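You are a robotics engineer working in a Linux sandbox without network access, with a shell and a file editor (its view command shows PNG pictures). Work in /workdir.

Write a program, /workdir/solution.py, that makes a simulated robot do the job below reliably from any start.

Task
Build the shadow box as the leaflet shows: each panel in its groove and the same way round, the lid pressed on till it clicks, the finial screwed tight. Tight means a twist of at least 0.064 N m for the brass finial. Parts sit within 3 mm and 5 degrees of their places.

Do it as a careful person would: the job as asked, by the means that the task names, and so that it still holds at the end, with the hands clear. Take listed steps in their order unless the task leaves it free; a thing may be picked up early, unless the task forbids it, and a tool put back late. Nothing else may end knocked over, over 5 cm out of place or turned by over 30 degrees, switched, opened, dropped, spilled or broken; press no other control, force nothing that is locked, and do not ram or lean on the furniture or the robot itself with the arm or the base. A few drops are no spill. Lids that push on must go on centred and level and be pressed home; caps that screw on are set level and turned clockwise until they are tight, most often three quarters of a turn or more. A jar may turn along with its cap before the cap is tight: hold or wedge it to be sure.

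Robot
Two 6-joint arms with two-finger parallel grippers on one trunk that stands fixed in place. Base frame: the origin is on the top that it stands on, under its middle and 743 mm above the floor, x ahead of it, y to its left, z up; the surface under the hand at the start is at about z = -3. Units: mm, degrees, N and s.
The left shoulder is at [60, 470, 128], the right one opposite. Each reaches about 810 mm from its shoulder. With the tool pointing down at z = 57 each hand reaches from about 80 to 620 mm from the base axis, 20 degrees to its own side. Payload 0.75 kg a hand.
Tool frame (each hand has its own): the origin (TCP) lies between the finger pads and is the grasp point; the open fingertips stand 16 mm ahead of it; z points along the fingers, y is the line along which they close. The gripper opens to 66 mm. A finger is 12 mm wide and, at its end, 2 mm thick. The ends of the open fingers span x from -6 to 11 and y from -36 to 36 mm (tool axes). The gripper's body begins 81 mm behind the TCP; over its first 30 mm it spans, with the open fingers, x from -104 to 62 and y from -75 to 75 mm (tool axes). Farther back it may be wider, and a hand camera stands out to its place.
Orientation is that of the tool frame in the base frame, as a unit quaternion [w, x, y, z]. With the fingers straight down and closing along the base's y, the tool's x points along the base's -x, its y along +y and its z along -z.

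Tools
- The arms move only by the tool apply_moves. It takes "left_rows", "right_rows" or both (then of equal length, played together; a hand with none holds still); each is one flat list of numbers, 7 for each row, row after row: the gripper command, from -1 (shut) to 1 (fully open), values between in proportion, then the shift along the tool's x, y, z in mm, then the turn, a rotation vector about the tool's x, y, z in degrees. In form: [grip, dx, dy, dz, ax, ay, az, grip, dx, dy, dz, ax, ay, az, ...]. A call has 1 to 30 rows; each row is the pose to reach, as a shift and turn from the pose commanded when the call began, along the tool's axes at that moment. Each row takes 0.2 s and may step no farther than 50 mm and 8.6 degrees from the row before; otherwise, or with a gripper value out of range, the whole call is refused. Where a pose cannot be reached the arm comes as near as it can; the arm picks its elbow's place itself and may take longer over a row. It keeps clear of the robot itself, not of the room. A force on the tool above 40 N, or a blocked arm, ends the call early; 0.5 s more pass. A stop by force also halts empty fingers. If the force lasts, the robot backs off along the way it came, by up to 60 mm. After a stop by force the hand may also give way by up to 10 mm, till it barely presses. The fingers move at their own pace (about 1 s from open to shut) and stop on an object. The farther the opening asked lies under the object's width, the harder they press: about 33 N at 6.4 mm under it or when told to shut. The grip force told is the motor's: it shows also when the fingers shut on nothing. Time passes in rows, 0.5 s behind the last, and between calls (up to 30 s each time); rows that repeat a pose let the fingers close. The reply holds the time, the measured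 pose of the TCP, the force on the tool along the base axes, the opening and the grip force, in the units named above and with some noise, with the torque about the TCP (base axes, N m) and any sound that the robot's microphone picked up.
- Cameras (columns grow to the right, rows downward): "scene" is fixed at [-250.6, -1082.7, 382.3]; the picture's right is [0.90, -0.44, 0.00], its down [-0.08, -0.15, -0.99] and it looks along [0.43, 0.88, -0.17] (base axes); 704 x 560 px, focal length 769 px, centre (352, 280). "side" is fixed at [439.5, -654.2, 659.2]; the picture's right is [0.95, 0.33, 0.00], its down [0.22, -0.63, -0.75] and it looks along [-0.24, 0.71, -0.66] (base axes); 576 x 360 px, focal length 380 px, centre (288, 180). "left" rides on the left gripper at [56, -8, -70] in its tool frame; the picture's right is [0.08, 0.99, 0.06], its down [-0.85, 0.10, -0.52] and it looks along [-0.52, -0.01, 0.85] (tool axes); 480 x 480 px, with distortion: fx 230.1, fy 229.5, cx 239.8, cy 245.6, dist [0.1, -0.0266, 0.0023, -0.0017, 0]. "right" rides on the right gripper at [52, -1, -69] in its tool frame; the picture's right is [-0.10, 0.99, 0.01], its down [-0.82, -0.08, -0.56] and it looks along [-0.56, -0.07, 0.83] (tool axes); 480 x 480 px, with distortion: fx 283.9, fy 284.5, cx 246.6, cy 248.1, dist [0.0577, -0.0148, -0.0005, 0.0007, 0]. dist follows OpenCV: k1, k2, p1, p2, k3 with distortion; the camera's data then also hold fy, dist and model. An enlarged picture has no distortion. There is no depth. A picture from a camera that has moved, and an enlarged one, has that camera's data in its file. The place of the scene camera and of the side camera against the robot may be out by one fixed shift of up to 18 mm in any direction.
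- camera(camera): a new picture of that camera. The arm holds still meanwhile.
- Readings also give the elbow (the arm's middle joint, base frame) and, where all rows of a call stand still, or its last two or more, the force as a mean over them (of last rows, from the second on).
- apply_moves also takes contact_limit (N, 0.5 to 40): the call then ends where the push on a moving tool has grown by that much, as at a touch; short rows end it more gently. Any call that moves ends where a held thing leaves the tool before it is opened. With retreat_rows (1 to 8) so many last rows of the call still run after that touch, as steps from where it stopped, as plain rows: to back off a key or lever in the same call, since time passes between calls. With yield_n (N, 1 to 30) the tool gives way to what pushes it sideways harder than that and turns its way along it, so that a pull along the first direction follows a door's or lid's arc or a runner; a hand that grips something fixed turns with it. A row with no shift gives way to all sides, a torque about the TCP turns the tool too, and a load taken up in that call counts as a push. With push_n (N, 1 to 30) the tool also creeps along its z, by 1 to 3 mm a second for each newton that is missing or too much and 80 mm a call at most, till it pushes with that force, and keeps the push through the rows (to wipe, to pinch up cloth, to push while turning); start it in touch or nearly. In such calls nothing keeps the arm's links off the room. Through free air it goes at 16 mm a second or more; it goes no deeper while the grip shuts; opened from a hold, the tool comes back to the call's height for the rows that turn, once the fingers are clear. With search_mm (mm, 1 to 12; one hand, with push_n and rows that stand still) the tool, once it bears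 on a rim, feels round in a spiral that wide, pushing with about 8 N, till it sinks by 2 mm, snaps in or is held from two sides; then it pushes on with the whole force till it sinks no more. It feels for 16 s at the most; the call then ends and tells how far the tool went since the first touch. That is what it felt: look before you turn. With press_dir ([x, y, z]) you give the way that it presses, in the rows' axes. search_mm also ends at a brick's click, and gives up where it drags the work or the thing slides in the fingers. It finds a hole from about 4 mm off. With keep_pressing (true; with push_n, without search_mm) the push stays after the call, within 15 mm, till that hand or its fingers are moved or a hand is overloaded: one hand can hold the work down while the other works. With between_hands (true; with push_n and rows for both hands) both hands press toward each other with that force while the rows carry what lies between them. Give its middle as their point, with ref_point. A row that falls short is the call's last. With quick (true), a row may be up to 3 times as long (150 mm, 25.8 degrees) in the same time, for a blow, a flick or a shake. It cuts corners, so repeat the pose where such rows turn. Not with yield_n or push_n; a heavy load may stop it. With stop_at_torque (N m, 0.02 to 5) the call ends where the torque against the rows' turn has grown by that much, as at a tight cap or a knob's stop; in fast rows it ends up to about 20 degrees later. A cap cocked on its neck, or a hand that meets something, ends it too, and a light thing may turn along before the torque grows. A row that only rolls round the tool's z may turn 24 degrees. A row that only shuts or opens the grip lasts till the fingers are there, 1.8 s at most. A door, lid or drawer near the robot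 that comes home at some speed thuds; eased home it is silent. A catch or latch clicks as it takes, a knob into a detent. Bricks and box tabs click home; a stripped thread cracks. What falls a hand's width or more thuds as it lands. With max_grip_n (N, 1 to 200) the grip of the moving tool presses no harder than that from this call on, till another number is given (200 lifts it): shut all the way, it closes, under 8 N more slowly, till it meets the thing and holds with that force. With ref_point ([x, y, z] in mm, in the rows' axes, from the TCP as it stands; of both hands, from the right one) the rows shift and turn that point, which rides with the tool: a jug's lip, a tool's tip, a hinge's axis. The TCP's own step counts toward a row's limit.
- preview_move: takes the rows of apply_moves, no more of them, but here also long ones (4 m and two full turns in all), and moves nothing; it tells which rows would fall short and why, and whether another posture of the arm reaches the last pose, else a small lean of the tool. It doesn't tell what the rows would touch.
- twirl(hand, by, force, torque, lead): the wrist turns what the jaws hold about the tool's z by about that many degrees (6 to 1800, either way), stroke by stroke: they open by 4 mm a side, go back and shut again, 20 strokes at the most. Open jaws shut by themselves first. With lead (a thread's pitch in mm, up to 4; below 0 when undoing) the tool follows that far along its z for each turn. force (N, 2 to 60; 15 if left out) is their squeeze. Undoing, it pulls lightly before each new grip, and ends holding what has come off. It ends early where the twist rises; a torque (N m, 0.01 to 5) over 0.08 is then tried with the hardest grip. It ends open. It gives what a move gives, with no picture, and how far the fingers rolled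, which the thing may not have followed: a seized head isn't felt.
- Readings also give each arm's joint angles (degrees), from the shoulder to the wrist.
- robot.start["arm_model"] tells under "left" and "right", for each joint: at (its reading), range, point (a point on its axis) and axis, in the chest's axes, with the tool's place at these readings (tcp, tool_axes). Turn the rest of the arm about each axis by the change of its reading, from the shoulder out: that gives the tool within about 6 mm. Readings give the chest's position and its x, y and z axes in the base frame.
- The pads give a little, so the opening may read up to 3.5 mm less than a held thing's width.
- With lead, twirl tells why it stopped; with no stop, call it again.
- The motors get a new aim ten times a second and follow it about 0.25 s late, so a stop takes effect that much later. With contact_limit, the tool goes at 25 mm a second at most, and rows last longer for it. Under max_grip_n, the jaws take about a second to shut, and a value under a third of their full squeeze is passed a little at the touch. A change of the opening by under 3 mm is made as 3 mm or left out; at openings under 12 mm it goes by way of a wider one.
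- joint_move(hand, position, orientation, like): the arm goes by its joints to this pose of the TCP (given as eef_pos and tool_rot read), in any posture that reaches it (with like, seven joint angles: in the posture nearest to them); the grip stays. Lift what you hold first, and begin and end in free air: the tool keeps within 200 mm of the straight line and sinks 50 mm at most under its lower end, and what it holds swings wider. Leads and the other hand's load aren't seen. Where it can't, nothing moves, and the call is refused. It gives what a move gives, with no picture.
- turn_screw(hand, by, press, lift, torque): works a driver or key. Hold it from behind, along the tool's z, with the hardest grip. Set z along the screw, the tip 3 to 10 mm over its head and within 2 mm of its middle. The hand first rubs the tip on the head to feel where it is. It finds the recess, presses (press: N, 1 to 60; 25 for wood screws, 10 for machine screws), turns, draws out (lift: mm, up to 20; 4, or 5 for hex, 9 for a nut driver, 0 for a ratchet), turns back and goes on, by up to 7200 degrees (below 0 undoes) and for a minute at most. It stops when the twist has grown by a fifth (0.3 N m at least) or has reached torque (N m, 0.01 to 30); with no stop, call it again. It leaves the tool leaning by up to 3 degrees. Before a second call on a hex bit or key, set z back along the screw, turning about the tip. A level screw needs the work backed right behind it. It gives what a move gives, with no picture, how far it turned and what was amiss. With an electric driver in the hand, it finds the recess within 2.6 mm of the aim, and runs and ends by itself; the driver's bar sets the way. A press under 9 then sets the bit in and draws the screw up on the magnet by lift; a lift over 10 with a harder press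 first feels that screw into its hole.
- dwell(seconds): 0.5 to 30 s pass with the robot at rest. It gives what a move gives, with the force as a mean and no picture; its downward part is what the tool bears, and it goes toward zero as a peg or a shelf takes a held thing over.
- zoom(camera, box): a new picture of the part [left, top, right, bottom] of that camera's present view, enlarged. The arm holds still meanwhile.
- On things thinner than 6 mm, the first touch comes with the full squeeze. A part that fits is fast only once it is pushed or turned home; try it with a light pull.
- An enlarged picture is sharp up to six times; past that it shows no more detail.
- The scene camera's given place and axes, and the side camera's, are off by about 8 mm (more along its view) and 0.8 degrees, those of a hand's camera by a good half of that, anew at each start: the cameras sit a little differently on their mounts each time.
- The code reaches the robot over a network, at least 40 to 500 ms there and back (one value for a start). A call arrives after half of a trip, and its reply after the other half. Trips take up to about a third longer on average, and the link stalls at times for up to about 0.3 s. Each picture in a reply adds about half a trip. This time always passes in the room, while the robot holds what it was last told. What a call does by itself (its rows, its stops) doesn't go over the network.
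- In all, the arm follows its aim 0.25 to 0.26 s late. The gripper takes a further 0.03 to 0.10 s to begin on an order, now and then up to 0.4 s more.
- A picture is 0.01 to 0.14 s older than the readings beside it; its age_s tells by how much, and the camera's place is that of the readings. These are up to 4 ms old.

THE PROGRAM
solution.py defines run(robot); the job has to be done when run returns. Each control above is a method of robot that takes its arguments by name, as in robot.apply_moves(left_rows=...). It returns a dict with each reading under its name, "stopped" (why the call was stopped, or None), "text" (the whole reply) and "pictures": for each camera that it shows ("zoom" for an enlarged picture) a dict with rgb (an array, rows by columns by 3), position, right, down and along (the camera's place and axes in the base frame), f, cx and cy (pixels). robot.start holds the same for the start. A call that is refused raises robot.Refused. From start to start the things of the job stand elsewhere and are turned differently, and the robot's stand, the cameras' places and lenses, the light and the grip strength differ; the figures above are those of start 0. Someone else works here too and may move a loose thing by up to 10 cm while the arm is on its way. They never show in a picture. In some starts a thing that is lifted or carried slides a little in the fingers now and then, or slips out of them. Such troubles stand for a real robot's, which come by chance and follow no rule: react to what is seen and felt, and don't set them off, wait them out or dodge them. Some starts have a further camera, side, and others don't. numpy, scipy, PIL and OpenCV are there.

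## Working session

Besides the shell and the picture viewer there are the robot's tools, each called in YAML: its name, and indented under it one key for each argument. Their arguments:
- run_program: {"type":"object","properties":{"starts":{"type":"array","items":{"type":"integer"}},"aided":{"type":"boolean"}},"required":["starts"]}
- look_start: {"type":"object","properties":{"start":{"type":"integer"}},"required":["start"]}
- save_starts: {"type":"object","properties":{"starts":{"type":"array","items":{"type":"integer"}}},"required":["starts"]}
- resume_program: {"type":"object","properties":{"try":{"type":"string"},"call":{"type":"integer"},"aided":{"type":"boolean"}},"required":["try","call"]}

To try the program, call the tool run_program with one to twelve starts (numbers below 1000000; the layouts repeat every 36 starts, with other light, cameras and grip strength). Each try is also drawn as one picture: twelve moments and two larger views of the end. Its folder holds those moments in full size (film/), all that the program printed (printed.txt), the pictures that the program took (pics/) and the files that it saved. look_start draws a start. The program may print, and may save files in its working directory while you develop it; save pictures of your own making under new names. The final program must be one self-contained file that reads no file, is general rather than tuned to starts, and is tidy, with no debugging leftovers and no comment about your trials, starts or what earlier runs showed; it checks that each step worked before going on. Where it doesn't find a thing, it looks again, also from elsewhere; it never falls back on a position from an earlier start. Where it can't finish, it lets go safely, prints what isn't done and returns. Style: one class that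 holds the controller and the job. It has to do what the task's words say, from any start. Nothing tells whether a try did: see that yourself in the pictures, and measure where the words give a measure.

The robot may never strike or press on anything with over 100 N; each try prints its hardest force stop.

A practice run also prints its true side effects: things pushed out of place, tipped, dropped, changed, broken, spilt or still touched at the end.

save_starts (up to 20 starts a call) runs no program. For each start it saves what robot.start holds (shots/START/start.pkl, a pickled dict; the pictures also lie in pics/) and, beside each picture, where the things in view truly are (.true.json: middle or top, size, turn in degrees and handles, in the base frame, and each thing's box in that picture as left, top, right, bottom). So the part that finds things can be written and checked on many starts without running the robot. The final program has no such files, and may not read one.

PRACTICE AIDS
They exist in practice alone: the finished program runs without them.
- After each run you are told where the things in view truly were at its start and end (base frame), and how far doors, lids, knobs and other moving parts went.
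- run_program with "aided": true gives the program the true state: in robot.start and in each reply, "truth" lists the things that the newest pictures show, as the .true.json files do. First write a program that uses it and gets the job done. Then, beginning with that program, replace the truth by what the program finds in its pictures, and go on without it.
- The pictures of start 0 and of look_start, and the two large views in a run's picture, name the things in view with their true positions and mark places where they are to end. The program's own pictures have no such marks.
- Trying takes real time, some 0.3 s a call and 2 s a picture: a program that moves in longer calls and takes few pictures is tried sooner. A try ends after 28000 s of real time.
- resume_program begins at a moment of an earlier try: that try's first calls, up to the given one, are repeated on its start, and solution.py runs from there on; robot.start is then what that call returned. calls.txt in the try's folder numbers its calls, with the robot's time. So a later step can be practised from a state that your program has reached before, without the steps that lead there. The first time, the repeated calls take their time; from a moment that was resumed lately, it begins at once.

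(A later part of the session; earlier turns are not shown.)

```bash
cd /workdir && ls && wc -l src/*.py
```

```text
build.sh
builds
dev
lg
pics
runs
sheet.py
shots
solution.py
src
start0
v
  154 src/a_geometry.py
  133 src/b_shapes.py
  159 src/c_vision.py
  320 src/d_estimate.py
  231 src/e_motion.py
  279 src/f_job.py
  122 src/g_top.py
   13 src/h_run.py
 1411 total
```

```bash
cd /workdir && cat src/a_geometry.py src/b_shapes.py
```

```text
"""Builds the shadow box: six panels into their grooves, the lid pressed on, the finial screwed tight.

Every part is a union of convex solids whose edges are fitted to the hand cameras' pictures. All
sightings go into one least-squares estimate, which also yields the errors of the joint readings and
of the camera mounts. One hand carries a part while the other hand's camera watches it.

Lengths are in mm and poses are 4 x 4 matrices. Angles are in degrees, except in twists
(a shift and a rotation vector in radians, six numbers).
"""
import itertools
from functools import lru_cache, partial
from types import SimpleNamespace as Record

import cv2
import numpy as np
from numpy.linalg import inv, norm
from scipy import ndimage
from scipy.linalg import block_diag
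from scipy.optimize import linear_sum_assignment
from scipy.spatial import ConvexHull
from scipy.spatial.transform import Rotation

# ---------------------------------------------------------------------------------------- poses


def shift(x=0.0, y=0.0, z=0.0):
    offset = np.stack(np.broadcast_arrays(x, y, z), -1)
    pose = np.tile(np.eye(4), offset.shape[:-1] + (1, 1))
    pose[..., :3, 3] = offset
    return pose


def turn(i, j, degrees):
    pose = shift(np.zeros(np.shape(degrees)))
    pose[..., i, i] = pose[..., j, j] = np.cos(np.radians(degrees))
    pose[..., j, i] = np.sin(np.radians(degrees))
    pose[..., i, j] = -pose[..., j, i]
    return pose


rx, ry, rz = partial(turn, 1, 2), partial(turn, 2, 0), partial(turn, 0, 1)
DOWN = ry(180)
UP = np.array([0, 0, 1.0])


def apply(pose, points):
    """Points taken through a pose, or through each of a stack of poses."""
    offset = pose[:3, 3] if pose.ndim == 2 else pose[..., None, :3, 3]
    return np.asarray(points, float) @ np.swapaxes(pose[..., :3, :3], -1, -2) + offset


def twist(goal, pose):
    """The shift and the turn about its own origin that take pose to goal."""
    return np.r_[goal[:3, 3] - pose[:3, 3], Rotation.from_matrix(goal[:3, :3] @ pose[:3, :3].T).as_rotvec()]


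def nudge(pose, step):
    moved = shift(*(pose[:3, 3] + step[:3]))
    moved[:3, :3] = cv2.Rodrigues(np.asarray(step[3:], float))[0] @ pose[:3, :3]
    return moved


def swing(axes, pivots, point):
    """Twists at a point (columns) for one radian about each of some axes."""
    return np.hstack([np.cross(axes, point - pivots), axes]).T


def unit(vectors):
    return vectors / norm(vectors, axis=-1, keepdims=True)


def angle(a, b):
    return np.degrees(np.arccos(np.clip((unit(a) * unit(b)).sum(-1), -1, 1)))


def heading(pose):
    return np.degrees(np.arctan2(pose[..., 1, 0], pose[..., 0, 0]))


def lean(pose):
    return angle(pose[..., :3, 2], UP)


def grid(*values):
    return [a.ravel() for a in np.meshgrid(*values, indexing='ij')]


# ---------------------------------------------------------------------------------------- the arms

SIDES = {'left': 1, 'right': -1}
UPPER_ARM, FOREARM, HAND = np.hypot(300, 60), 300.0, 199.7
BEND = np.degrees(np.arctan2(60, 300))
JOINT_LOW = np.array([-150, -45, 28, -110, 12, -168])
JOINT_HIGH = np.array([150, 63, 168, 110, 119, 168])
RAISED = np.array([0, -3, 68, 0, 108, 0])
NARROW = 13  # an opening at which the fingers hide little
SAG = np.array([0, -0.17, -0.13, -0.6, -0.6, 0])  # degrees of command per N m of weight
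FRICTION = np.array([0.3, 0.45, 0.35, 0.08, 0.05, 0.2])  # degrees by which a joint trails its command


def links(shoulder, q):
    """Frames of the waist, upper arm, forearm, forearm roll, wrist and tool for joint angles q."""
    q = np.moveaxis(q, -1, 0)
    waist = shift(*shoulder) @ rz(q[0])
    upper = waist @ ry(q[1])
    fore = upper @ shift(60, 0, 300) @ ry(q[2])
    roll = fore @ shift(z=FOREARM) @ rz(q[3])
    wrist = roll @ ry(q[4])
    return np.array([waist, upper, fore, roll, wrist, wrist @ shift(z=HAND) @ rz(q[5])])


def joint_axes(frames):
    return frames[range(6), :3, [2, 1, 1, 2, 1, 2]], frames[:, :3, 3]


def solve_joints(shoulder, tool):
    """Joint angles for a tool pose, elbow up. Beyond reach the elbow comes out straight."""
    wrist = tool[..., :3, 3] - HAND * tool[..., :3, 2] - shoulder
    span = norm(wrist, axis=-1)
    waist = np.degrees(np.arctan2(wrist[..., 1], wrist[..., 0]))
    slope, at_shoulder, at_wrist = np.degrees(np.arccos(np.clip([
        wrist[..., 2] / span,
        (span ** 2 + UPPER_ARM ** 2 - FOREARM ** 2) / (2 * span * UPPER_ARM),
        (span ** 2 + FOREARM ** 2 - UPPER_ARM ** 2) / (2 * span * FOREARM)], -1, 1)))
    rest = ry(-slope - at_wrist) @ rz(-waist) @ tool
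    return np.stack([waist, slope - at_shoulder - BEND, at_shoulder + at_wrist + BEND, *np.degrees([
        np.arctan2(rest[..., 1, 2], rest[..., 0, 2]), np.arccos(np.clip(rest[..., 2, 2], -1, 1)),
        np.arctan2(rest[..., 2, 1], -rest[..., 2, 0])])], -1)


def within_limits(q):
    return ((q > JOINT_LOW) & (q < JOINT_HIGH)).all(-1)


def weight_torques(frames):
    axes, pivots = joint_axes(frames)
    torques = np.zeros(6)
    for link, kg, middle in (1, 0.8, (30, 0, 150)), (2, 0.75, (0, 0, 150)), (5, 0.9, (-8, 0, -110)):
        torques[:link + 1] -= 9.8e-3 * kg * swing(axes, pivots, apply(frames[link], middle))[2, :link + 1]
    return torques


def arm_balls(frames, opening):
    """Balls (middles, radii) that cover an arm; the last ones are those of the hand."""
    hand = [(0, 0, -150, 38), (0, 0, -100, 35), (48, 0, -88, 30), (-78, 0, -110, 36), (-40, 0, -130, 35)]
    for side in 1, -1:
        hand += [(0, 50 * side, -100, 30)]
        hand += [(x, side * (opening / 2 + y), z, r) for x, y, z, r in
                 ((2, 2, 11, 5), (2, 5, 0, 8), (0, 11, -20, 14), (0, 18, -50, 24))]
    groups = ((1, [(0, 0, 220, 32), (0, 0, 295, 30)]), (2, [(0, 0, z, 38) for z in range(0, 301, 60)]), (5, hand))
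    return (np.concatenate([apply(frames[link], np.array(balls)[:, :3]) for link, balls in groups], -2),
            np.array([ball[3] for _, balls in groups for ball in balls]))


# ---------------------------------------------------------------------------------------- shapes

# Colours against the table's: warmth, its fall with lightness, magenta, their spread; lightness, its spread.
PAINTS = np.array([
    [0.13, 0.0, 0.0, 0.09, 0.2, 0.3],
    [0.41, 0.25, -0.045, 0.15, 0.0, 1.5],
    [0.66, 0.2, 0.0, 0.18, 0.0, 1.5],
    [0.95, 0.0, 0.44, 0.35, 0.0, 9.0],
    [1.12, 0.0, -0.27, 0.32, 0.0, 9.0],
    [0.1, 0.0, 0.0, 0.3, -1.3, 0.45],
    [-0.48, 0.0, 0.08, 0.25, -0.9, 0.7],
    [0.19, 0.25, -0.02, 0.16, 0.0, 0.7],
    [0.05, 0.0, -0.3, 0.2, -0.8, 0.7],
    [0.6, 0.15, 0.02, 0.24, -0.8, 0.45],
    [0.0, 0.0, -0.02, 0.15, 0.1, 0.45],
    [0.5, 0.0, -0.1, 0.4, 0.0, 0.6]])
PAPER, WOOD, OAK, RED, BRASS, BLACK, NAVY, WHITE, GREEN, BROWN, FROST, YELLOW = range(len(PAINTS))

# Nominal sizes; the kit's common scale is measured.
CASE_TOP, CASE_FLOOR, CASE_INNER, CASE_OUTER, CASE_DEPTH = 112.2, 10.7, 70.75, 77.8, 35.5
GROOVES = 27.5 - 11 * np.arange(6)
PANEL_HALF, PANEL_HEIGHT, PANEL_TOP_IN_SLOT = 70.0, 100.0, 103.2
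SLOT_ROWS = ((-25, 25, 75), (-75, -25, 25), (5, 45, 85), (-85, -45, -5))
LID_SKIRT, GABLE_TOP, STUD_TOP = 7.0, 45.0, 51.6
FINIAL_RADIUS, FINIAL_FOOT = 10.0, 8.0


def box(xs, ys, zs):
    return np.array(list(itertools.product(xs, ys, zs)), float)


def prism(outline, axis, ends):
    return np.vstack([np.insert(np.array(outline, float), axis, end, 1) for end in ends])


def ring(radius, sides=20):
    return radius * rz(np.arange(sides) * 360 / sides)[:, :2, 0]


def both(half):
    return -half, half


def solid(corners, paint=BLACK):
    planes = ConvexHull(corners).equations
    planes = planes[np.unique(np.round(planes, 3) + 0.0, axis=0, return_index=True)[1]]
    on = (np.abs(corners @ planes[:, :3].T + planes[:, 3]) < 1e-3).astype(int)
    return Record(corners=corners, planes=planes, paint=paint, edges=corners[np.argwhere(np.tril(on @ on.T > 1, -1))])


def case_shape():
    """Origin under its middle, the back wall at +y. The ribs come last."""
    walls = (CASE_FLOOR, CASE_TOP)
    parts = [box(both(88), both(45.9), (0, CASE_FLOOR)), box(both(CASE_INNER), (31.5, CASE_DEPTH), walls)]
    parts += [box((side * CASE_INNER, side * CASE_OUTER), both(CASE_DEPTH), walls) for side in (1, -1)]
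    for side, middle in itertools.product((1, -1), range(-33, 34, 11)):
        outline = [(np.clip(middle + y, -CASE_DEPTH, 32), z)
                   for half, z in ((3.63, CASE_FLOOR), (3.63, CASE_TOP - 6.4), (1.63, CASE_TOP)) for y in both(half)]
        parts.append(prism(outline + [(-CASE_DEPTH, CASE_TOP)] * (middle == -33), 0, (side * 65.7, side * CASE_INNER)))
    return [solid(part, WOOD) for part in parts]


def panel_shape(paint, sill, *figures):
    """Origin in the middle of its top edge, the front at -y. Figures stand on the frame's sill."""
    parts = [box(both(70), both(1.5), (89, 100)), box(both(70), both(1.5), (0, sill))]
    parts += [box((side * 61, side * 70), both(1.5), (sill, 89)) for side in (1, -1)]
    parts += [prism(np.reshape(figure, (-1, 2)), 1, both(1.5)) for figure in figures]
    return [solid(part - [0, 0, PANEL_HEIGHT], paint) for part in parts]


def fir(x, height):
    return [np.array([(-half, foot), (0, tip), (half, foot)]) * height + (x, 18)
            for half, foot, tip in ((0.29, 0.07, 0.65), (0.22, 0.35, 0.85), (0.14, 0.62, 1))]


def lid_shape():
    """Origin in the middle of the skirt's lower rim."""
    plate, skirt = (LID_SKIRT, 12), (0, LID_SKIRT)
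    parts = [box(both(62), both(9), plate)]
    for side in 1, -1:
        parts += [box(both(82.6), (side * 30, side * 40.1), plate), box((side * 62, side * 82.6), both(30), plate),
                  box(both(82.6), (side * 36.1, side * 40.1), skirt), box((side * 78.6, side * 82.6), both(36.1), skirt)]
    gable = prism([(x, z) for half, z in ((76, 12), (76, 16), (11, GABLE_TOP)) for x in both(half)], 1, both(6))
    stud = prism(ring(2.45, 10), 2, (GABLE_TOP, STUD_TOP))
    return [solid(gable, RED), solid(stud, BRASS)] + [solid(part, WOOD) for part in parts]


def finial_shape():
    """Origin in the middle of its barrel, the point at +z."""
    rings = [prism(ring(r), 2, [z]) for r, z in ((FINIAL_RADIUS, -FINIAL_FOOT), (FINIAL_RADIUS, 8), (4.85, 13), (1, 22))]
    return [solid(np.vstack(pair), BRASS) for pair in zip(rings, rings[1:])]


def leaflet_shape():
    """Origin under the middle of its front edge; it leans toward +y. The plan view is printed low on the right."""
    plan = prism([(z * 135 / 265 - y, z) for z in (10, 75) for y in (0, 0.2)], 0, (60, 190))
    return [solid(prism([(0, 0), (135, 265), (193, 0)], 0, both(210)), PAPER), solid(plan, OAK)]


@lru_cache(None)
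def finger_shape(opening):
    sections = (((-0.5, 9.3), (-0.8, 1), 15), ((-12.8, 16.4), (2.5, 16.3), -20), ((-24, 22.5), (5, 30), -50))
    return [solid(np.vstack([box(xs, side * np.add(ys, opening / 2), [z]) for xs, ys, z in pair]))
            for pair in zip(sections, sections[1:]) for side in (1, -1)]


# From the back groove to the front one, each as the leaflet shows it from the front.
PANELS = {
    'sky panel': [solid(box(both(70), both(1.5), (-100, 0)), NAVY),
                  solid(prism(ring(7.3, 12) + (33, -22.2), 1, (-1.51, -1.5)), YELLOW)],
    'hills panel': panel_shape(WHITE, 48, (-61, 48, -61, 63, -50, 66.5, -36, 69, -22, 65.5, 8, 48),
                               (6, 48, 28, 56.5, 46, 60, 61, 57.5, 61, 48)),
    'village panel': panel_shape(RED, 28, (-41, 28, -41, 43.5, -30, 51.5, -19, 43.5, -19, 28),
                                 (-14, 28, -14, 49, -4, 57, 6, 49, 6, 28), (14, 28, 14, 60, 19.5, 80, 25, 60, 25, 28),
                                 (25, 28, 25, 44, 36, 52.5, 48, 44, 48, 28)),
    'forest panel': panel_shape(GREEN, 18, *fir(-50, 58), *fir(-32.3, 26.5), *fir(52, 40)),
    'stag panel': panel_shape(BROWN, 10, (-9, 22, -9, 31, -5, 32.5, 14.5, 32.5, 14.5, 22),
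                              (9.5, 32.5, 12.5, 39.5, 16, 41.5, 21.5, 39.5, 21.5, 35.5, 14.5, 32.5),
                              (12.5, 39.5, 8, 48, 10, 49, 15, 41), (14, 41, 16.7, 49, 19, 48, 16.5, 41),
                              *[(x - 1.6, 10, x - 1.6, 22, x + 1.6, 22, x + 1.6, 10) for x in (-7.3, -2.2, 7, 12.7)]),
    'clear pane': [solid(box(both(70), both(1.5), (-11, 0)), FROST)],
}
HAND_BODY = [solid(box(both(22), both(72), (-112, -83))), solid(box((-104, 62), both(24), (-135, -83))),
             solid(box(both(28), both(32), (-230, -110)))]
# The robot's own mast and arm bases, and the nearest that a wall behind the left base can be.
FIXTURES = [solid(prism(ring(55, 8), 2, (-20, 110))),
            solid(np.vstack([box(both(25), both(25), [100]), box((-350, -150), both(25), [600])]))]
FIXTURES += [solid(part * [1, side, 1]) for side in (1, -1) for part in (
    box((-155, 166), (362, 578), (-20, 8)), box((-130, 0), (412, 528), (0, 75)),
    prism(ring(66, 12) + (60, 470), 2, (0, 150)))]
FIXTURES += [solid(apply(shift(166, 595) @ rz(yaw), box(both(900), (0, 400), both(900)))) for yaw in (0, -14)]
```

```bash
cd /workdir && cat src/c_vision.py
```

```text
# ---------------------------------------------------------------------------------------- pictures


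def colour_features(rgb):
    """Lightness, warmth and magenta, all logarithmic."""
    red, green, blue = cv2.split(np.log(cv2.GaussianBlur(rgb.astype(np.float32), (0, 0), 0.8) + 12))
    return cv2.merge([(red + green + blue) / 3, red - blue, (red + blue) / 2 - green])


def commonest_colour(features):
    colour = np.median(features, 0)
    for radius in 0.2, 0.1, 0.05:
        distance = norm((features - colour) * [0.2, 1, 1], axis=1)
        colour = np.median(features[distance <= max(radius, distance.min())], 0)
    return colour


def likeness(features, paint):
    warmth, fall, magenta, spread, lightness, latitude = np.moveaxis(PAINTS[paint], -1, 0)
    light, warm, pink = np.moveaxis(features, -1, 0)
    hue = ((warm + fall * light - warmth) ** 2 + 2 * (pink - magenta) ** 2) / spread ** 2
    return np.exp(-0.5 * (hue + ((light - lightness) / latitude) ** 2))


def shrink(view, factor):
    features = cv2.resize(view.features, None, fx=1 / factor, fy=1 / factor, interpolation=cv2.INTER_AREA)
    return Record(features=features, pose=view.pose, f=view.f / factor, centre=(view.centre + 0.5) / factor - 0.5)


def project(view, points):
    """Pixels and depths of points."""
    local = (points - view.pose[:3, 3]) @ view.pose[:3, :3]
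    return local[..., :2] / np.maximum(local[..., 2:], 1) * view.f + view.centre, local[..., 2]


def sight_lines(view, pixels):
    return np.c_[(pixels - view.centre) / view.f, np.ones(len(pixels))] @ view.pose[:3, :3].T


def cast(view, pixels, bodies):
    """Depth, paint and upward slope of the first face of bodies (solids, placing) at each pixel."""
    depth, paint, upward = np.full(len(pixels), 1e4), np.full(len(pixels), -1), np.zeros(len(pixels))
    columns, rows = pixels.T.copy()
    for solids, placing in bodies:
        back = inv(placing)
        eye, lines = apply(back, view.pose[:3, 3]), sight_lines(view, pixels) @ back[:3, :3].T
        for part in solids:
            corners = project(view, apply(placing, part.corners))[0]
            (left, top), (right, bottom) = corners.min(0), corners.max(0)
            near = np.flatnonzero((columns > left) & (columns < right) & (rows > top) & (rows < bottom))
            if len(near):
                rate = part.planes[:, :3] @ lines[near].T + 1e-12
                reach = -(part.planes[:, :3] @ eye + part.planes[:, 3])[:, None] / rate
                entries = np.where(rate < 0, reach, 0)
                entry = entries.max(0)
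                hit = (entry < np.where(rate > 0, reach, 1e4).min(0)) & (entry < depth[near])
                depth[near[hit]], paint[near[hit]] = entry[hit], part.paint
                upward[near[hit]] = (part.planes[:, :3] @ placing[2, :3])[entries[:, hit].argmax(0)]
    return depth, paint, upward


def lay_out(view, placing, points, tangents):
    """Pixels, picture normals and depths of edge points."""
    pixels, depth = project(view, apply(placing, points))
    along = project(view, apply(placing, points + 0.1 * tangents))[0] - pixels + 1e-12
    return pixels, unit(along[:, ::-1] * [-1, 1]), depth


def visible_edges(view, solids, placing, others=(), spacing=4):
    """Points on a body's edges that should show: borders of a paint, and creases lit from above."""
    edges = np.vstack([part.edges for part in solids])
    ends, depth = project(view, apply(placing, edges))
    counts = np.minimum(norm(ends[:, 0] - ends[:, 1], axis=1) / spacing + 0.7, 300).astype(int) * (depth.min(1) > 15)
    edge = np.repeat(np.arange(len(edges)), counts)
    share = (np.arange(len(edge)) - (np.cumsum(counts) - counts)[edge] + 0.5) / counts[edge]
    run = edges[edge, 1] - edges[edge, 0]
    points, tangents = edges[edge, 0] + share[:, None] * run, unit(run)
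    pixels, normals, depth = lay_out(view, placing, points, tangents)
    keep = np.flatnonzero(((pixels > 3) & (pixels < len(view.features) - 4)).all(1))

    def beside(bodies, *offsets):
        found = cast(view, np.vstack([pixels[keep] + offset * normals[keep] for offset in offsets]), bodies)
        return [values.reshape(len(offsets), -1) for values in found]

    if others:
        keep = keep[beside(others, -3, 0, 3)[0].min(0) > depth[keep] - 4]
    first, paint, upward = beside([(solids, placing)], -1.5, 1.5, -0.05, 0.05)
    border = (paint[0] != paint[1]) & (paint[2] != paint[3])
    crease = (paint[0] == paint[1]) & (paint[0] != BRASS) & ((upward[1] - upward[0]) * (upward[3] - upward[2]) > 0.2)
    inward = np.sign(np.where(border, paint[1] - paint[0], upward[1] - upward[0]))
    shows = (border | crease) & (first[2:].min(0) > depth[keep] - 1)
    return Record(points=points[keep[shows]], tangents=tangents[keep[shows]] * inward[shows, None],
                  border=border[shows], paint=paint[:2].max(0)[shows])


def match_edges(view, edges, pixels, normals, spread):
    """For each edge point, the offset to the likeliest edge in the picture and that edge's merit."""
    reach = int(2.5 * spread) + 2
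    across = pixels[:, None] + np.arange(-reach - 2, reach + 3)[:, None] * normals[:, None]
    along = (normals[:, ::-1] * [1, -1])[:, None]
    profile = sum(cv2.remap(view.features, (across + step * along).astype(np.float32), None, cv2.INTER_LINEAR,
                            borderMode=cv2.BORDER_REPLICATE) for step in (-2, 0, 2)) / 3
    slope, alike = (profile[:, 3:-1] - profile[:, 1:-3]) / 2, likeness(profile, edges.paint[:, None])
    border, inside, outside = edges.border[:, None], alike[:, 4:], alike[:, :-4]
    contrast = np.where(border, np.sqrt(slope ** 2 @ [1, 2.25, 2.25]), np.maximum(slope[..., 0], 0))
    merit = contrast / (contrast + 0.03) * (contrast > 0.01)
    merit *= np.where(border, (0.15 + 0.85 * inside) * (1 - 0.75 * outside), 0.1 + 0.5 * inside)
    contrast *= np.exp(profile[:, 2:-2, 0])
    before, here, after = contrast[:, :-2], contrast[:, 1:-1], contrast[:, 2:]
    offset = np.arange(1 - reach, reach) + np.clip(
        0.5 * (before - after) / np.minimum(before - 2 * here + after, -1e-9), -0.5, 0.5)
    merit = np.where((here >= before) & (here > after), merit[:, 1:-1], 0)
    best = np.arange(len(merit)), (merit ** 2 * np.exp(-0.5 * (offset / spread) ** 2)).argmax(1)
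    return offset[best], merit[best]


def fit_edges(view, solids, size, pose, expected, covariance, others, spreads):
    """Moves a body's pose till its edges lie on those in the picture, narrowing the search by spreads (px)."""
    prior = inv(covariance)
    for count, spread in enumerate(spreads):
        placing = pose * [size, size, size, 1]
        if count % 4 == 0:
            edges = visible_edges(view, solids, placing, others)
        if len(edges.points) < 12:
            return Record(pose=pose, share=0.0, support=0.0, count=0)
        pixels, normals, depth = lay_out(view, placing, edges.points, edges.tangents)
        offset, merit = match_edges(view, edges, pixels, normals, spread)
        merit = merit * (edges.border | (spread < 4.5))
        gain = np.c_[normals * view.f, (normals * (view.centre - pixels)).sum(1)] / depth[:, None] @ view.pose[:3, :3].T
        jacobian = np.c_[gain, np.cross(edges.points @ placing[:3, :3].T, gain)]
        pull, step = prior @ twist(expected, pose), np.zeros(6)
        for _ in range(4):
            weight = merit / (spread * (1 + ((offset - jacobian @ step) / (0.8 * spread)) ** 2)) ** 2
            information = jacobian.T @ (jacobian * weight[:, None])
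            step = np.linalg.solve(information + prior, jacobian.T @ (weight * offset) + pull)
        pose, offset = nudge(pose, step), offset - jacobian @ step
    scatter = inv(information + np.diag([1e-4] * 3 + [1e-1] * 3))
    hits = np.minimum(merit / 0.25, 1) * (np.abs(offset) < 1.2)
    return Record(pose=pose, scatter=scatter, rest=scatter @ jacobian.T @ (weight * offset),
                  share=hits.mean(), support=(hits - 0.3).sum(), count=len(hits))


def paint_maps(view, solids):
    return {paint: cv2.GaussianBlur(likeness(view.features, paint), (0, 0), 2) for paint in {s.paint for s in solids}}


def best_shift(view, maps, solids, placing, reach, others=()):
    """The vote for, and the size of, the picture shift that best puts a body's borders on those of its paints."""
    edges = visible_edges(view, solids, placing, others, spacing=8)
    pixels, normals, _ = lay_out(view, placing, edges.points, edges.tangents)
    steps = np.arange(-reach, reach + 1, 2 + reach // 30)
    votes = np.zeros((len(steps), len(steps)))
    for paint, side in itertools.product(maps, (1, -1)):
        probes = (pixels + 4 * side * normals + 0.5)[edges.border & (edges.paint == paint)].astype(int)
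        columns, rows = np.clip(probes.T[..., None] + steps, 0, len(view.features) - 1)
        votes += side * maps[paint][rows[:, None], columns[..., None]].sum(0)
    return votes.max(), steps[list(np.unravel_index(votes.argmax(), votes.shape))]
```

```bash
cd /workdir && cat src/d_estimate.py
```

```text
# ---------------------------------------------------------------------------------------- the job


class ShadowBoxBuilder:
    """The controller and the job. A step that fails raises RuntimeError and is tried again."""

    # Unknown in each arm: six joint offsets, the give of two wrist joints, the twist of the camera's mount.
    ARM_SPREAD = np.r_[[2.0] * 6, 0.5, 0.5, [3.0] * 3, [0.008] * 3]
    ARM_USUAL = np.r_[[0.0] * 6, 0.7, 0.7, [0.0] * 6]
    # The kit's scale and the table's height come first.
    SPREAD = np.r_[0.05, 6.0, ARM_SPREAD, ARM_SPREAD]
    USUAL = np.r_[1.0, -3.0, ARM_USUAL, ARM_USUAL]

    def __init__(self, robot):
        self.robot, self.readings = robot, robot.start
        self.random = np.random.default_rng(0)
        self.unknowns = self.USUAL.copy()
        self.covariance = np.diag(self.SPREAD ** 2)
        self.spots, self.sightings, self.survey, self.fitted = [], [], [], []
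        self.unexplored = [solid(box((-100, 700), both(450), (0, 115))), solid(box((410, 700), both(450), (0, 270)))]
        self.at_rest = False
        self.arms = []
        for index, (name, side) in enumerate(SIDES.items()):
            arm = Record(name=name, side=side, shoulder=np.array([60.3, 470 * side, 128.1]), opening=66.0, tone=None,
                         errors=slice(2 + 14 * index, 16 + 14 * index), way=np.zeros(6), trim=np.eye(4), adrift=True)
            picture = robot.start['pictures'][name]
            camera = shift(*picture['position'])
            camera[:3, :3] = Rotation.from_matrix(np.c_[picture['right'], picture['down'], picture['along']]).as_matrix()
            arm.command = self.read_tool(arm)
            arm.mount = inv(arm.command) @ camera
            arm.aim = solve_joints(arm.shoulder, arm.command)
            self.arms.append(arm)
        self.case = self.new_thing('case', case_shape(), rough=4, flat=True, mistakable=[rz(180)])
        self.leaflet = self.new_thing('leaflet', leaflet_shape(), flat=True, scaled=False, least=0.55)
        self.leaflet.middle *= 0.3  # its lower part is what the cameras mostly see
        self.boards = [self.new_thing(name + ' board', [solid(box(both(95), both(105), (0, 16)), OAK)], flat=True,
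                                      mistakable=[rz(90), shift(y=20), shift(y=-20)], least=0.55)
                       for name in SIDES]
        self.panels = [self.new_thing(name, shape, bounds=PANELS['sky panel'][0].corners, least=0.5)
                       for name, shape in PANELS.items()]
        self.lid = self.new_thing('lid', lid_shape())
        self.finial = self.new_thing('finial', finial_shape(), least=0.6)
        self.things = [self.case, self.leaflet, *self.boards, *self.panels, self.lid, self.finial]

    @staticmethod
    def new_thing(name, solids, rough=None, bounds=None, flat=False, scaled=True, mistakable=(), least=0.68):
        """Its first few solids (rough) make its outline. A flat thing stands level on the table.

        It can be mistaken for itself in some other poses, and counts as seen when a least share of its edges shows.
        """
        corners = np.vstack([part.corners for part in solids]) if bounds is None else bounds
        low, high = corners.min(0), corners.max(0)
        hull = solid(corners[ConvexHull(corners).vertices])
        skin = np.vstack([np.linspace(a, b, int(norm(b - a) / 25) + 2) for a, b in hull.edges])
        return Record(name=name, solids=solids, rough=solids[:rough], hull=hull, middle=(low + high) / 2,
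                      skin=skin[np.unique(skin // 8, axis=0, return_index=True)[1]], radius=norm(high - low) / 2,
                      flat=flat, scaled=scaled, mistakable=mistakable, least=least, spot=None)

    # ------------------------------------------------------------------------------------ estimates

    @property
    def scale(self):
        return self.unknowns[0]

    @property
    def table(self):
        return self.unknowns[1]

    def other(self, arm):
        return self.arms[arm is self.arms[0]]

    def read_tool(self, arm):
        pose = shift(*self.readings[arm.name + '_eef_pos'])
        pose[:3, :3] = Rotation.from_quat(np.roll(self.readings[arm.name + '_tool_rot'], -1)).as_matrix()
        return pose

    def read_joints(self):
        return {arm.name: solve_joints(arm.shoulder, self.read_tool(arm)) for arm in self.arms}

    def joint_errors(self, arm, torques):
        errors = self.unknowns[arm.errors]
        return errors[:6] + np.r_[0, 0, 0, errors[6:8], 0] * torques

    def posture(self, arm, read=None):
        """Where an arm truly is at some joint readings, by default the present ones."""
        q = (read or self.read_joints())[arm.name]
        torques = weight_torques(links(arm.shoulder, q))
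        q = q + self.joint_errors(arm, torques)
        frames = links(arm.shoulder, q)
        return Record(q=q, frames=frames, torques=torques, tool=frames[5],
                      camera=frames[5] @ nudge(arm.mount, self.unknowns[arm.errors][8:]))

    def size(self, thing):
        return self.scale if thing.scaled else 1.0

    def where(self, thing):
        spot = thing.spot
        return self.posture(spot.holder).tool @ spot.pose if spot.holder else spot.pose

    def placing(self, thing, pose=None):
        """Takes a thing's nominal coordinates to the base frame."""
        return (self.where(thing) if pose is None else pose) * np.r_[[self.size(thing)] * 3, 1]

    def middle(self, thing):
        return apply(self.placing(thing), thing.middle)

    def suppose(self, thing, pose, mm, degrees, holder=None):
        """Begins a new estimate of a thing's pose. In a hand, its spreads lie along the tool's axes."""
        spread = np.r_[np.ones(3) * mm, np.radians(np.ones(3) * degrees)]
        level = thing.flat and not holder
        if level:
            pose = shift(*pose[:2, 3], self.table) @ rz(heading(pose))
            spread[2:5] = 0.1, 0.001, 0.001
        if holder:
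            pose = inv(self.posture(holder).tool) @ pose
        thing.spot = Record(pose=pose, supposed=pose, spread=spread, holder=holder, level=level,
                            scaled=thing.scaled, index=None)

    def expectation(self, arm, read, spot):
        """A spot's pose, the camera's pose, and how the one moves against the other with the unknowns."""
        watching = self.posture(arm, read)
        postures, parent = [(arm, watching, -1)], np.eye(4)
        if spot.holder:
            postures.append((spot.holder, self.posture(spot.holder, read), 1))
            parent = postures[1][1].tool
        pose, eye, tool_axes = parent @ spot.pose, watching.camera[:3, 3], watching.tool[:3, :3]
        jacobian = np.zeros((6, len(self.unknowns) + 6))
        for limb, posture, sign in postures:
            turns = sign * np.radians(swing(*joint_axes(posture.frames), pose[:3, 3]))
            jacobian[:, limb.errors][:, :8] += np.c_[turns, (turns * posture.torques)[:, 3:5]]
        jacobian[:3, arm.errors][:, 8:11] = -tool_axes
        jacobian[:, arm.errors][:, 11:] = -swing(tool_axes.T, eye, pose[:3, 3])
        jacobian[:3, 0] = spot.scaled * (eye - pose[:3, 3]) / self.scale
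        jacobian[:3, -6:-3] = jacobian[3:, -3:] = parent[:3, :3]
        return pose, watching.camera, jacobian

    def uncertainty(self, spot):
        """The covariance of the unknowns and of one spot."""
        count = len(self.unknowns)
        if spot.index is None:
            return block_diag(self.covariance[:count, :count], np.diag(spot.spread ** 2))
        index = np.r_[:count, spot.index]
        return self.covariance[np.ix_(index, index)]

    def adjust(self, rounds=2):
        """Least squares over all sightings, for the unknowns and the poses of all spots."""
        count = len(self.unknowns)
        for _ in range(rounds):
            weights = np.concatenate([self.SPREAD] + [spot.spread for spot in self.spots]) ** -2.0
            normal = np.diag(weights)
            pull = weights * np.concatenate([self.USUAL - self.unknowns] + [twist(s.supposed, s.pose) for s in self.spots])
            for spot in self.spots:
                if spot.level:
                    z = spot.index.start + 2
                    pull[z] = weights[z] * (self.table - spot.pose[2, 3])
                    pull[1] -= pull[z]
                    normal[1, 1] += weights[z]
                    normal[1, z] = normal[z, 1] = -weights[z]
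            for sighting in self.sightings:
                pose, camera, jacobian = self.expectation(sighting.arm, sighting.read, sighting.spot)
                index, seen = np.r_[:count, sighting.spot.index], sighting.seen.copy()
                seen[:3, 3] *= self.scale if sighting.spot.scaled else 1
                miss = twist(camera @ seen, pose) + sighting.rest
                sighting.misfit = miss @ sighting.weight @ miss
                weight = sighting.weight / (1 + sighting.settled * sighting.misfit / 30)
                sighting.settled = True
                normal[np.ix_(index, index)] += jacobian.T @ weight @ jacobian
                pull[index] += jacobian.T @ weight @ miss
            self.covariance = inv(normal)
            step = self.covariance @ pull
            self.unknowns += step[:count]
            for spot in self.spots:
                spot.pose = nudge(spot.pose, step[spot.index])

    # ------------------------------------------------------------------------------------ seeing

    def make_view(self, arm, picture):
        return Record(arm=arm, read=self.read_joints(), pose=self.posture(arm).camera, f=picture['f'],
                      centre=np.array([picture['cx'], picture['cy']]) - 0.5, features=colour_features(picture['rgb']),
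                      openings={name: round(self.readings[name + '_opening']) for name in SIDES})

    @staticmethod
    def balance(view):
        """Takes the table's colour out of a view, at the view's own exposure."""
        view.features -= view.arm.tone
        sample = view.features[::6, ::6].reshape(-1, 3)
        grey = sample[(norm(sample[:, 1:], axis=1) < 0.06) & (sample[:, 0] > -0.7), 0]
        view.features[..., 0] -= np.median(np.r_[grey, np.zeros(100)])
        return view

    def screens(self, view, thing):
        """All that might hide a thing in a view."""
        hands = [(finger_shape(view.openings[arm.name]) + HAND_BODY * (arm is not view.arm),
                  self.posture(arm, view.read).tool) for arm in self.arms]
        return hands + [(t.rough, self.placing(t)) for t in self.things if t.spot and t is not thing]

    def fit(self, view, thing, turned=np.eye(4), tries=8):
        """The best fit of a thing in a view, within what is known of its pose."""
        expected, view.pose, jacobian = self.expectation(view.arm, view.read, thing.spot)
        covariance = jacobian @ self.uncertainty(thing.spot) @ jacobian.T + np.diag([0.3] * 3 + [2e-5] * 3)
        expected, others, size = expected @ turned, self.screens(view, thing), self.size(thing)
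        distance = norm(apply(expected, thing.middle) - view.pose[:3, 3])
        doubt = np.sqrt(np.linalg.eigvalsh(view.pose[:3, :2].T @ covariance[:3, :3] @ view.pose[:3, :2])[-1]) / distance
        coarse = shrink(view, int(np.clip(view.f * min(doubt / 3, thing.radius / distance / 50), 1, 4)))
        maps, best = paint_maps(coarse, thing.rough), None
        for attempt in range(tries):
            pose = nudge(expected, (attempt > 1) * self.random.multivariate_normal(np.zeros(6), covariance))
            if attempt:
                pixel = project(coarse, apply(pose, thing.middle))[0]
                step = best_shift(coarse, maps, thing.rough, self.placing(thing, pose),
                                  int(np.clip(3 * doubt * coarse.f, 2, 100)), others)[1]
                axis = np.cross(*unit(sight_lines(coarse, np.array([pixel, pixel + step]))))
                pose = nudge(view.pose, np.r_[0, 0, 0, axis]) @ inv(view.pose) @ pose
            if doubt * view.f > 6:
                pose = fit_edges(coarse, thing.rough, size, pose, expected, covariance, others, (9, 7, 6, 5, 4, 3, 2)).pose
            fit = fit_edges(view, thing.solids, size, pose, expected, covariance, others, (4, 3, 2, 1.5, 1, 1))
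            fit.support -= twist(fit.pose, expected) @ np.linalg.solve(covariance, twist(fit.pose, expected))
            if best is None or fit.support > best.support:
                best = fit
            if best.share > 0.8 or not best.count:
                break
        return best

    def see(self, view, thing):
        """Fits a thing in a view and, if enough of its edges are there, takes that into the estimate."""
        fit = self.fit(view, thing)
        if fit.share < thing.least:
            return False
        if thing.spot.index is None:
            thing.spot.index = slice(len(self.covariance), len(self.covariance) + 6)
            self.spots.append(thing.spot)
        seen = inv(view.pose) @ fit.pose
        seen[:3, 3] /= self.size(thing)
        line = fit.pose[:3, 3] - view.pose[:3, 3]
        slack = np.c_[np.diag([0.15] * 3 + [0.15 / thing.radius] * 3), np.r_[line * 0.15 / thing.radius, 0, 0, 0],
                      0.0008 * swing(np.eye(3), 0, line)]
        self.sightings.append(Record(arm=view.arm, read=view.read, spot=thing.spot, seen=seen, rest=fit.rest,
                                     weight=inv(2 * fit.scatter + slack @ slack.T), settled=False))
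        self.adjust()
        return True

    def candidates(self, thing, views, attitudes, allowed):
        """Poses at which a thing's colours show in some views, the likeliest first."""
        voted, mapped = [], []
        for view in views:
            view.pose = self.posture(view.arm, view.read).camera
            coarse = shrink(view, max(1, round(view.f * thing.radius / view.pose[2, 3] / 70)))
            maps = paint_maps(coarse, thing.rough)
            mapped.append((coarse, maps))
            pixels = np.c_[tuple(grid(*[np.arange(16, len(coarse.features), 32)] * 2))]
            pixels = pixels[ndimage.maximum_filter(maps[thing.rough[0].paint], 32)[tuple(pixels.T[::-1])] > 0.5]
            for attitude, pixel in itertools.product(shift(z=self.table) @ attitudes, pixels):
                pose = self.drop_onto(coarse, pixel, thing, attitude)
                if allowed(*pose[:2, 3]):
                    vote, step = best_shift(coarse, maps, thing.rough, self.placing(thing, pose), 20)
                    voted.append((vote, self.drop_onto(coarse, pixel + step, thing, attitude)))
        poses, lever = [], np.repeat([1, thing.radius], 3)
        for _, pose in sorted(voted, key=lambda entry: -entry[0]):
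            if len(poses) < 60 and all(norm(twist(pose, old) * lever) > 4 + 0.1 * thing.radius for old in poses):
                poses.append(pose)
        votes = [[best_shift(*entry, thing.rough, self.placing(thing, pose), 6)[0] for entry in mapped] for pose in poses]
        return [(poses[i], views[np.argmax(votes[i])]) for i in np.argsort([-sum(row) for row in votes])]

    def locate(self, thing, views, attitudes, allowed):
        """Seeks a thing in some views, wherever allowed(x, y) holds. Tells whether it was found."""
        scored = []
        for pose, view in self.candidates(thing, views, attitudes, allowed)[:int(6 + 400 / thing.radius)]:
            self.suppose(thing, pose, 4 + 0.07 * thing.radius, (5, 5, 6 + 150 / thing.radius))
            fit = self.fit(view, thing, tries=4)
            self.suppose(thing, fit.pose, 3, 2)
            if fit.share > 0.45 and all(norm(twist(fit.pose, old) * np.repeat([1, 50], 3)) > 3 for _, old in scored):
                scored += [(sum(self.fit(v, thing, change, 3).support for v in views), fit.pose @ change)
                           for change in (np.eye(4), *thing.mistakable)]
        support, pose = max(scored + [(0, None)], key=lambda entry: entry[0])
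        if support > 40 + 0.4 * thing.radius:
            self.suppose(thing, pose, 3, 3)
            best, *others = sorted(views, key=lambda v: -self.fit(v, thing, tries=2).support)
            if self.see(best, thing):
                thing.spot.spread[:2] *= 10
                self.adjust()
                for view in others:
                    self.see(view, thing)
                return True
        thing.spot = None
        return False

    def drop_onto(self, view, pixel, thing, attitude):
        """A pose, slid level till the thing's middle shows at a pixel."""
        middle, eye = apply(self.placing(thing, attitude), thing.middle), view.pose[:3, 3]
        line = sight_lines(view, pixel[None])[0]
        return shift(*(eye + line * (middle[2] - eye[2]) / min(line[2], -1e-3) - middle)[:2]) @ attitude

    def sort_panels(self, views, panels):
        """Tells which slot each of some panels stands in. views has some for each board."""
        for panel in panels:
            panel.spot = None
        scores = {}
        for number, (board, seen_in) in enumerate(zip(self.boards, views)):
            for y, panel, yaw in itertools.product(set(np.ravel(SLOT_ROWS)), panels, (0, 180)):
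                self.suppose_in_slot(panel, (board, y, yaw), 0.3, 0.2)
                scores[number, y, panel.name, yaw] = sum(self.fit(view, panel, tries=1).support for view in seen_in)
                panel.spot = None
        choices = []
        for rows in itertools.product(SLOT_ROWS, repeat=2):
            slots = [(number, y) for number, row in enumerate(rows) for y in row]
            table = np.array([[[scores[(*slot, p.name, yaw)] for yaw in (0, 180)] for slot in slots] for p in panels])
            pairs = list(zip(*linear_sum_assignment(-table.max(2))))
            choices.append((sum(table[pair].max() for pair in pairs),
                            [(self.boards[slots[j][0]], slots[j][1], 180 * table[i, j].argmax()) for i, j in pairs]))
        for panel, slot in zip(panels, max(choices, key=lambda choice: choice[0])[1]):
            self.suppose_in_slot(panel, slot)

    def suppose_in_slot(self, panel, slot, mm=1.5, degrees=1.0):
        board, y, yaw = panel.slot = slot
        self.suppose(panel, self.on(board, 0, y, PANEL_TOP_IN_SLOT) @ rz(yaw), mm, degrees)

    def on(self, thing, x=0.0, y=0.0, z=0.0):
        """A thing's frame, shifted by nominal lengths."""
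        return self.where(thing) @ shift(x * self.scale, y * self.scale, z * self.scale)
```

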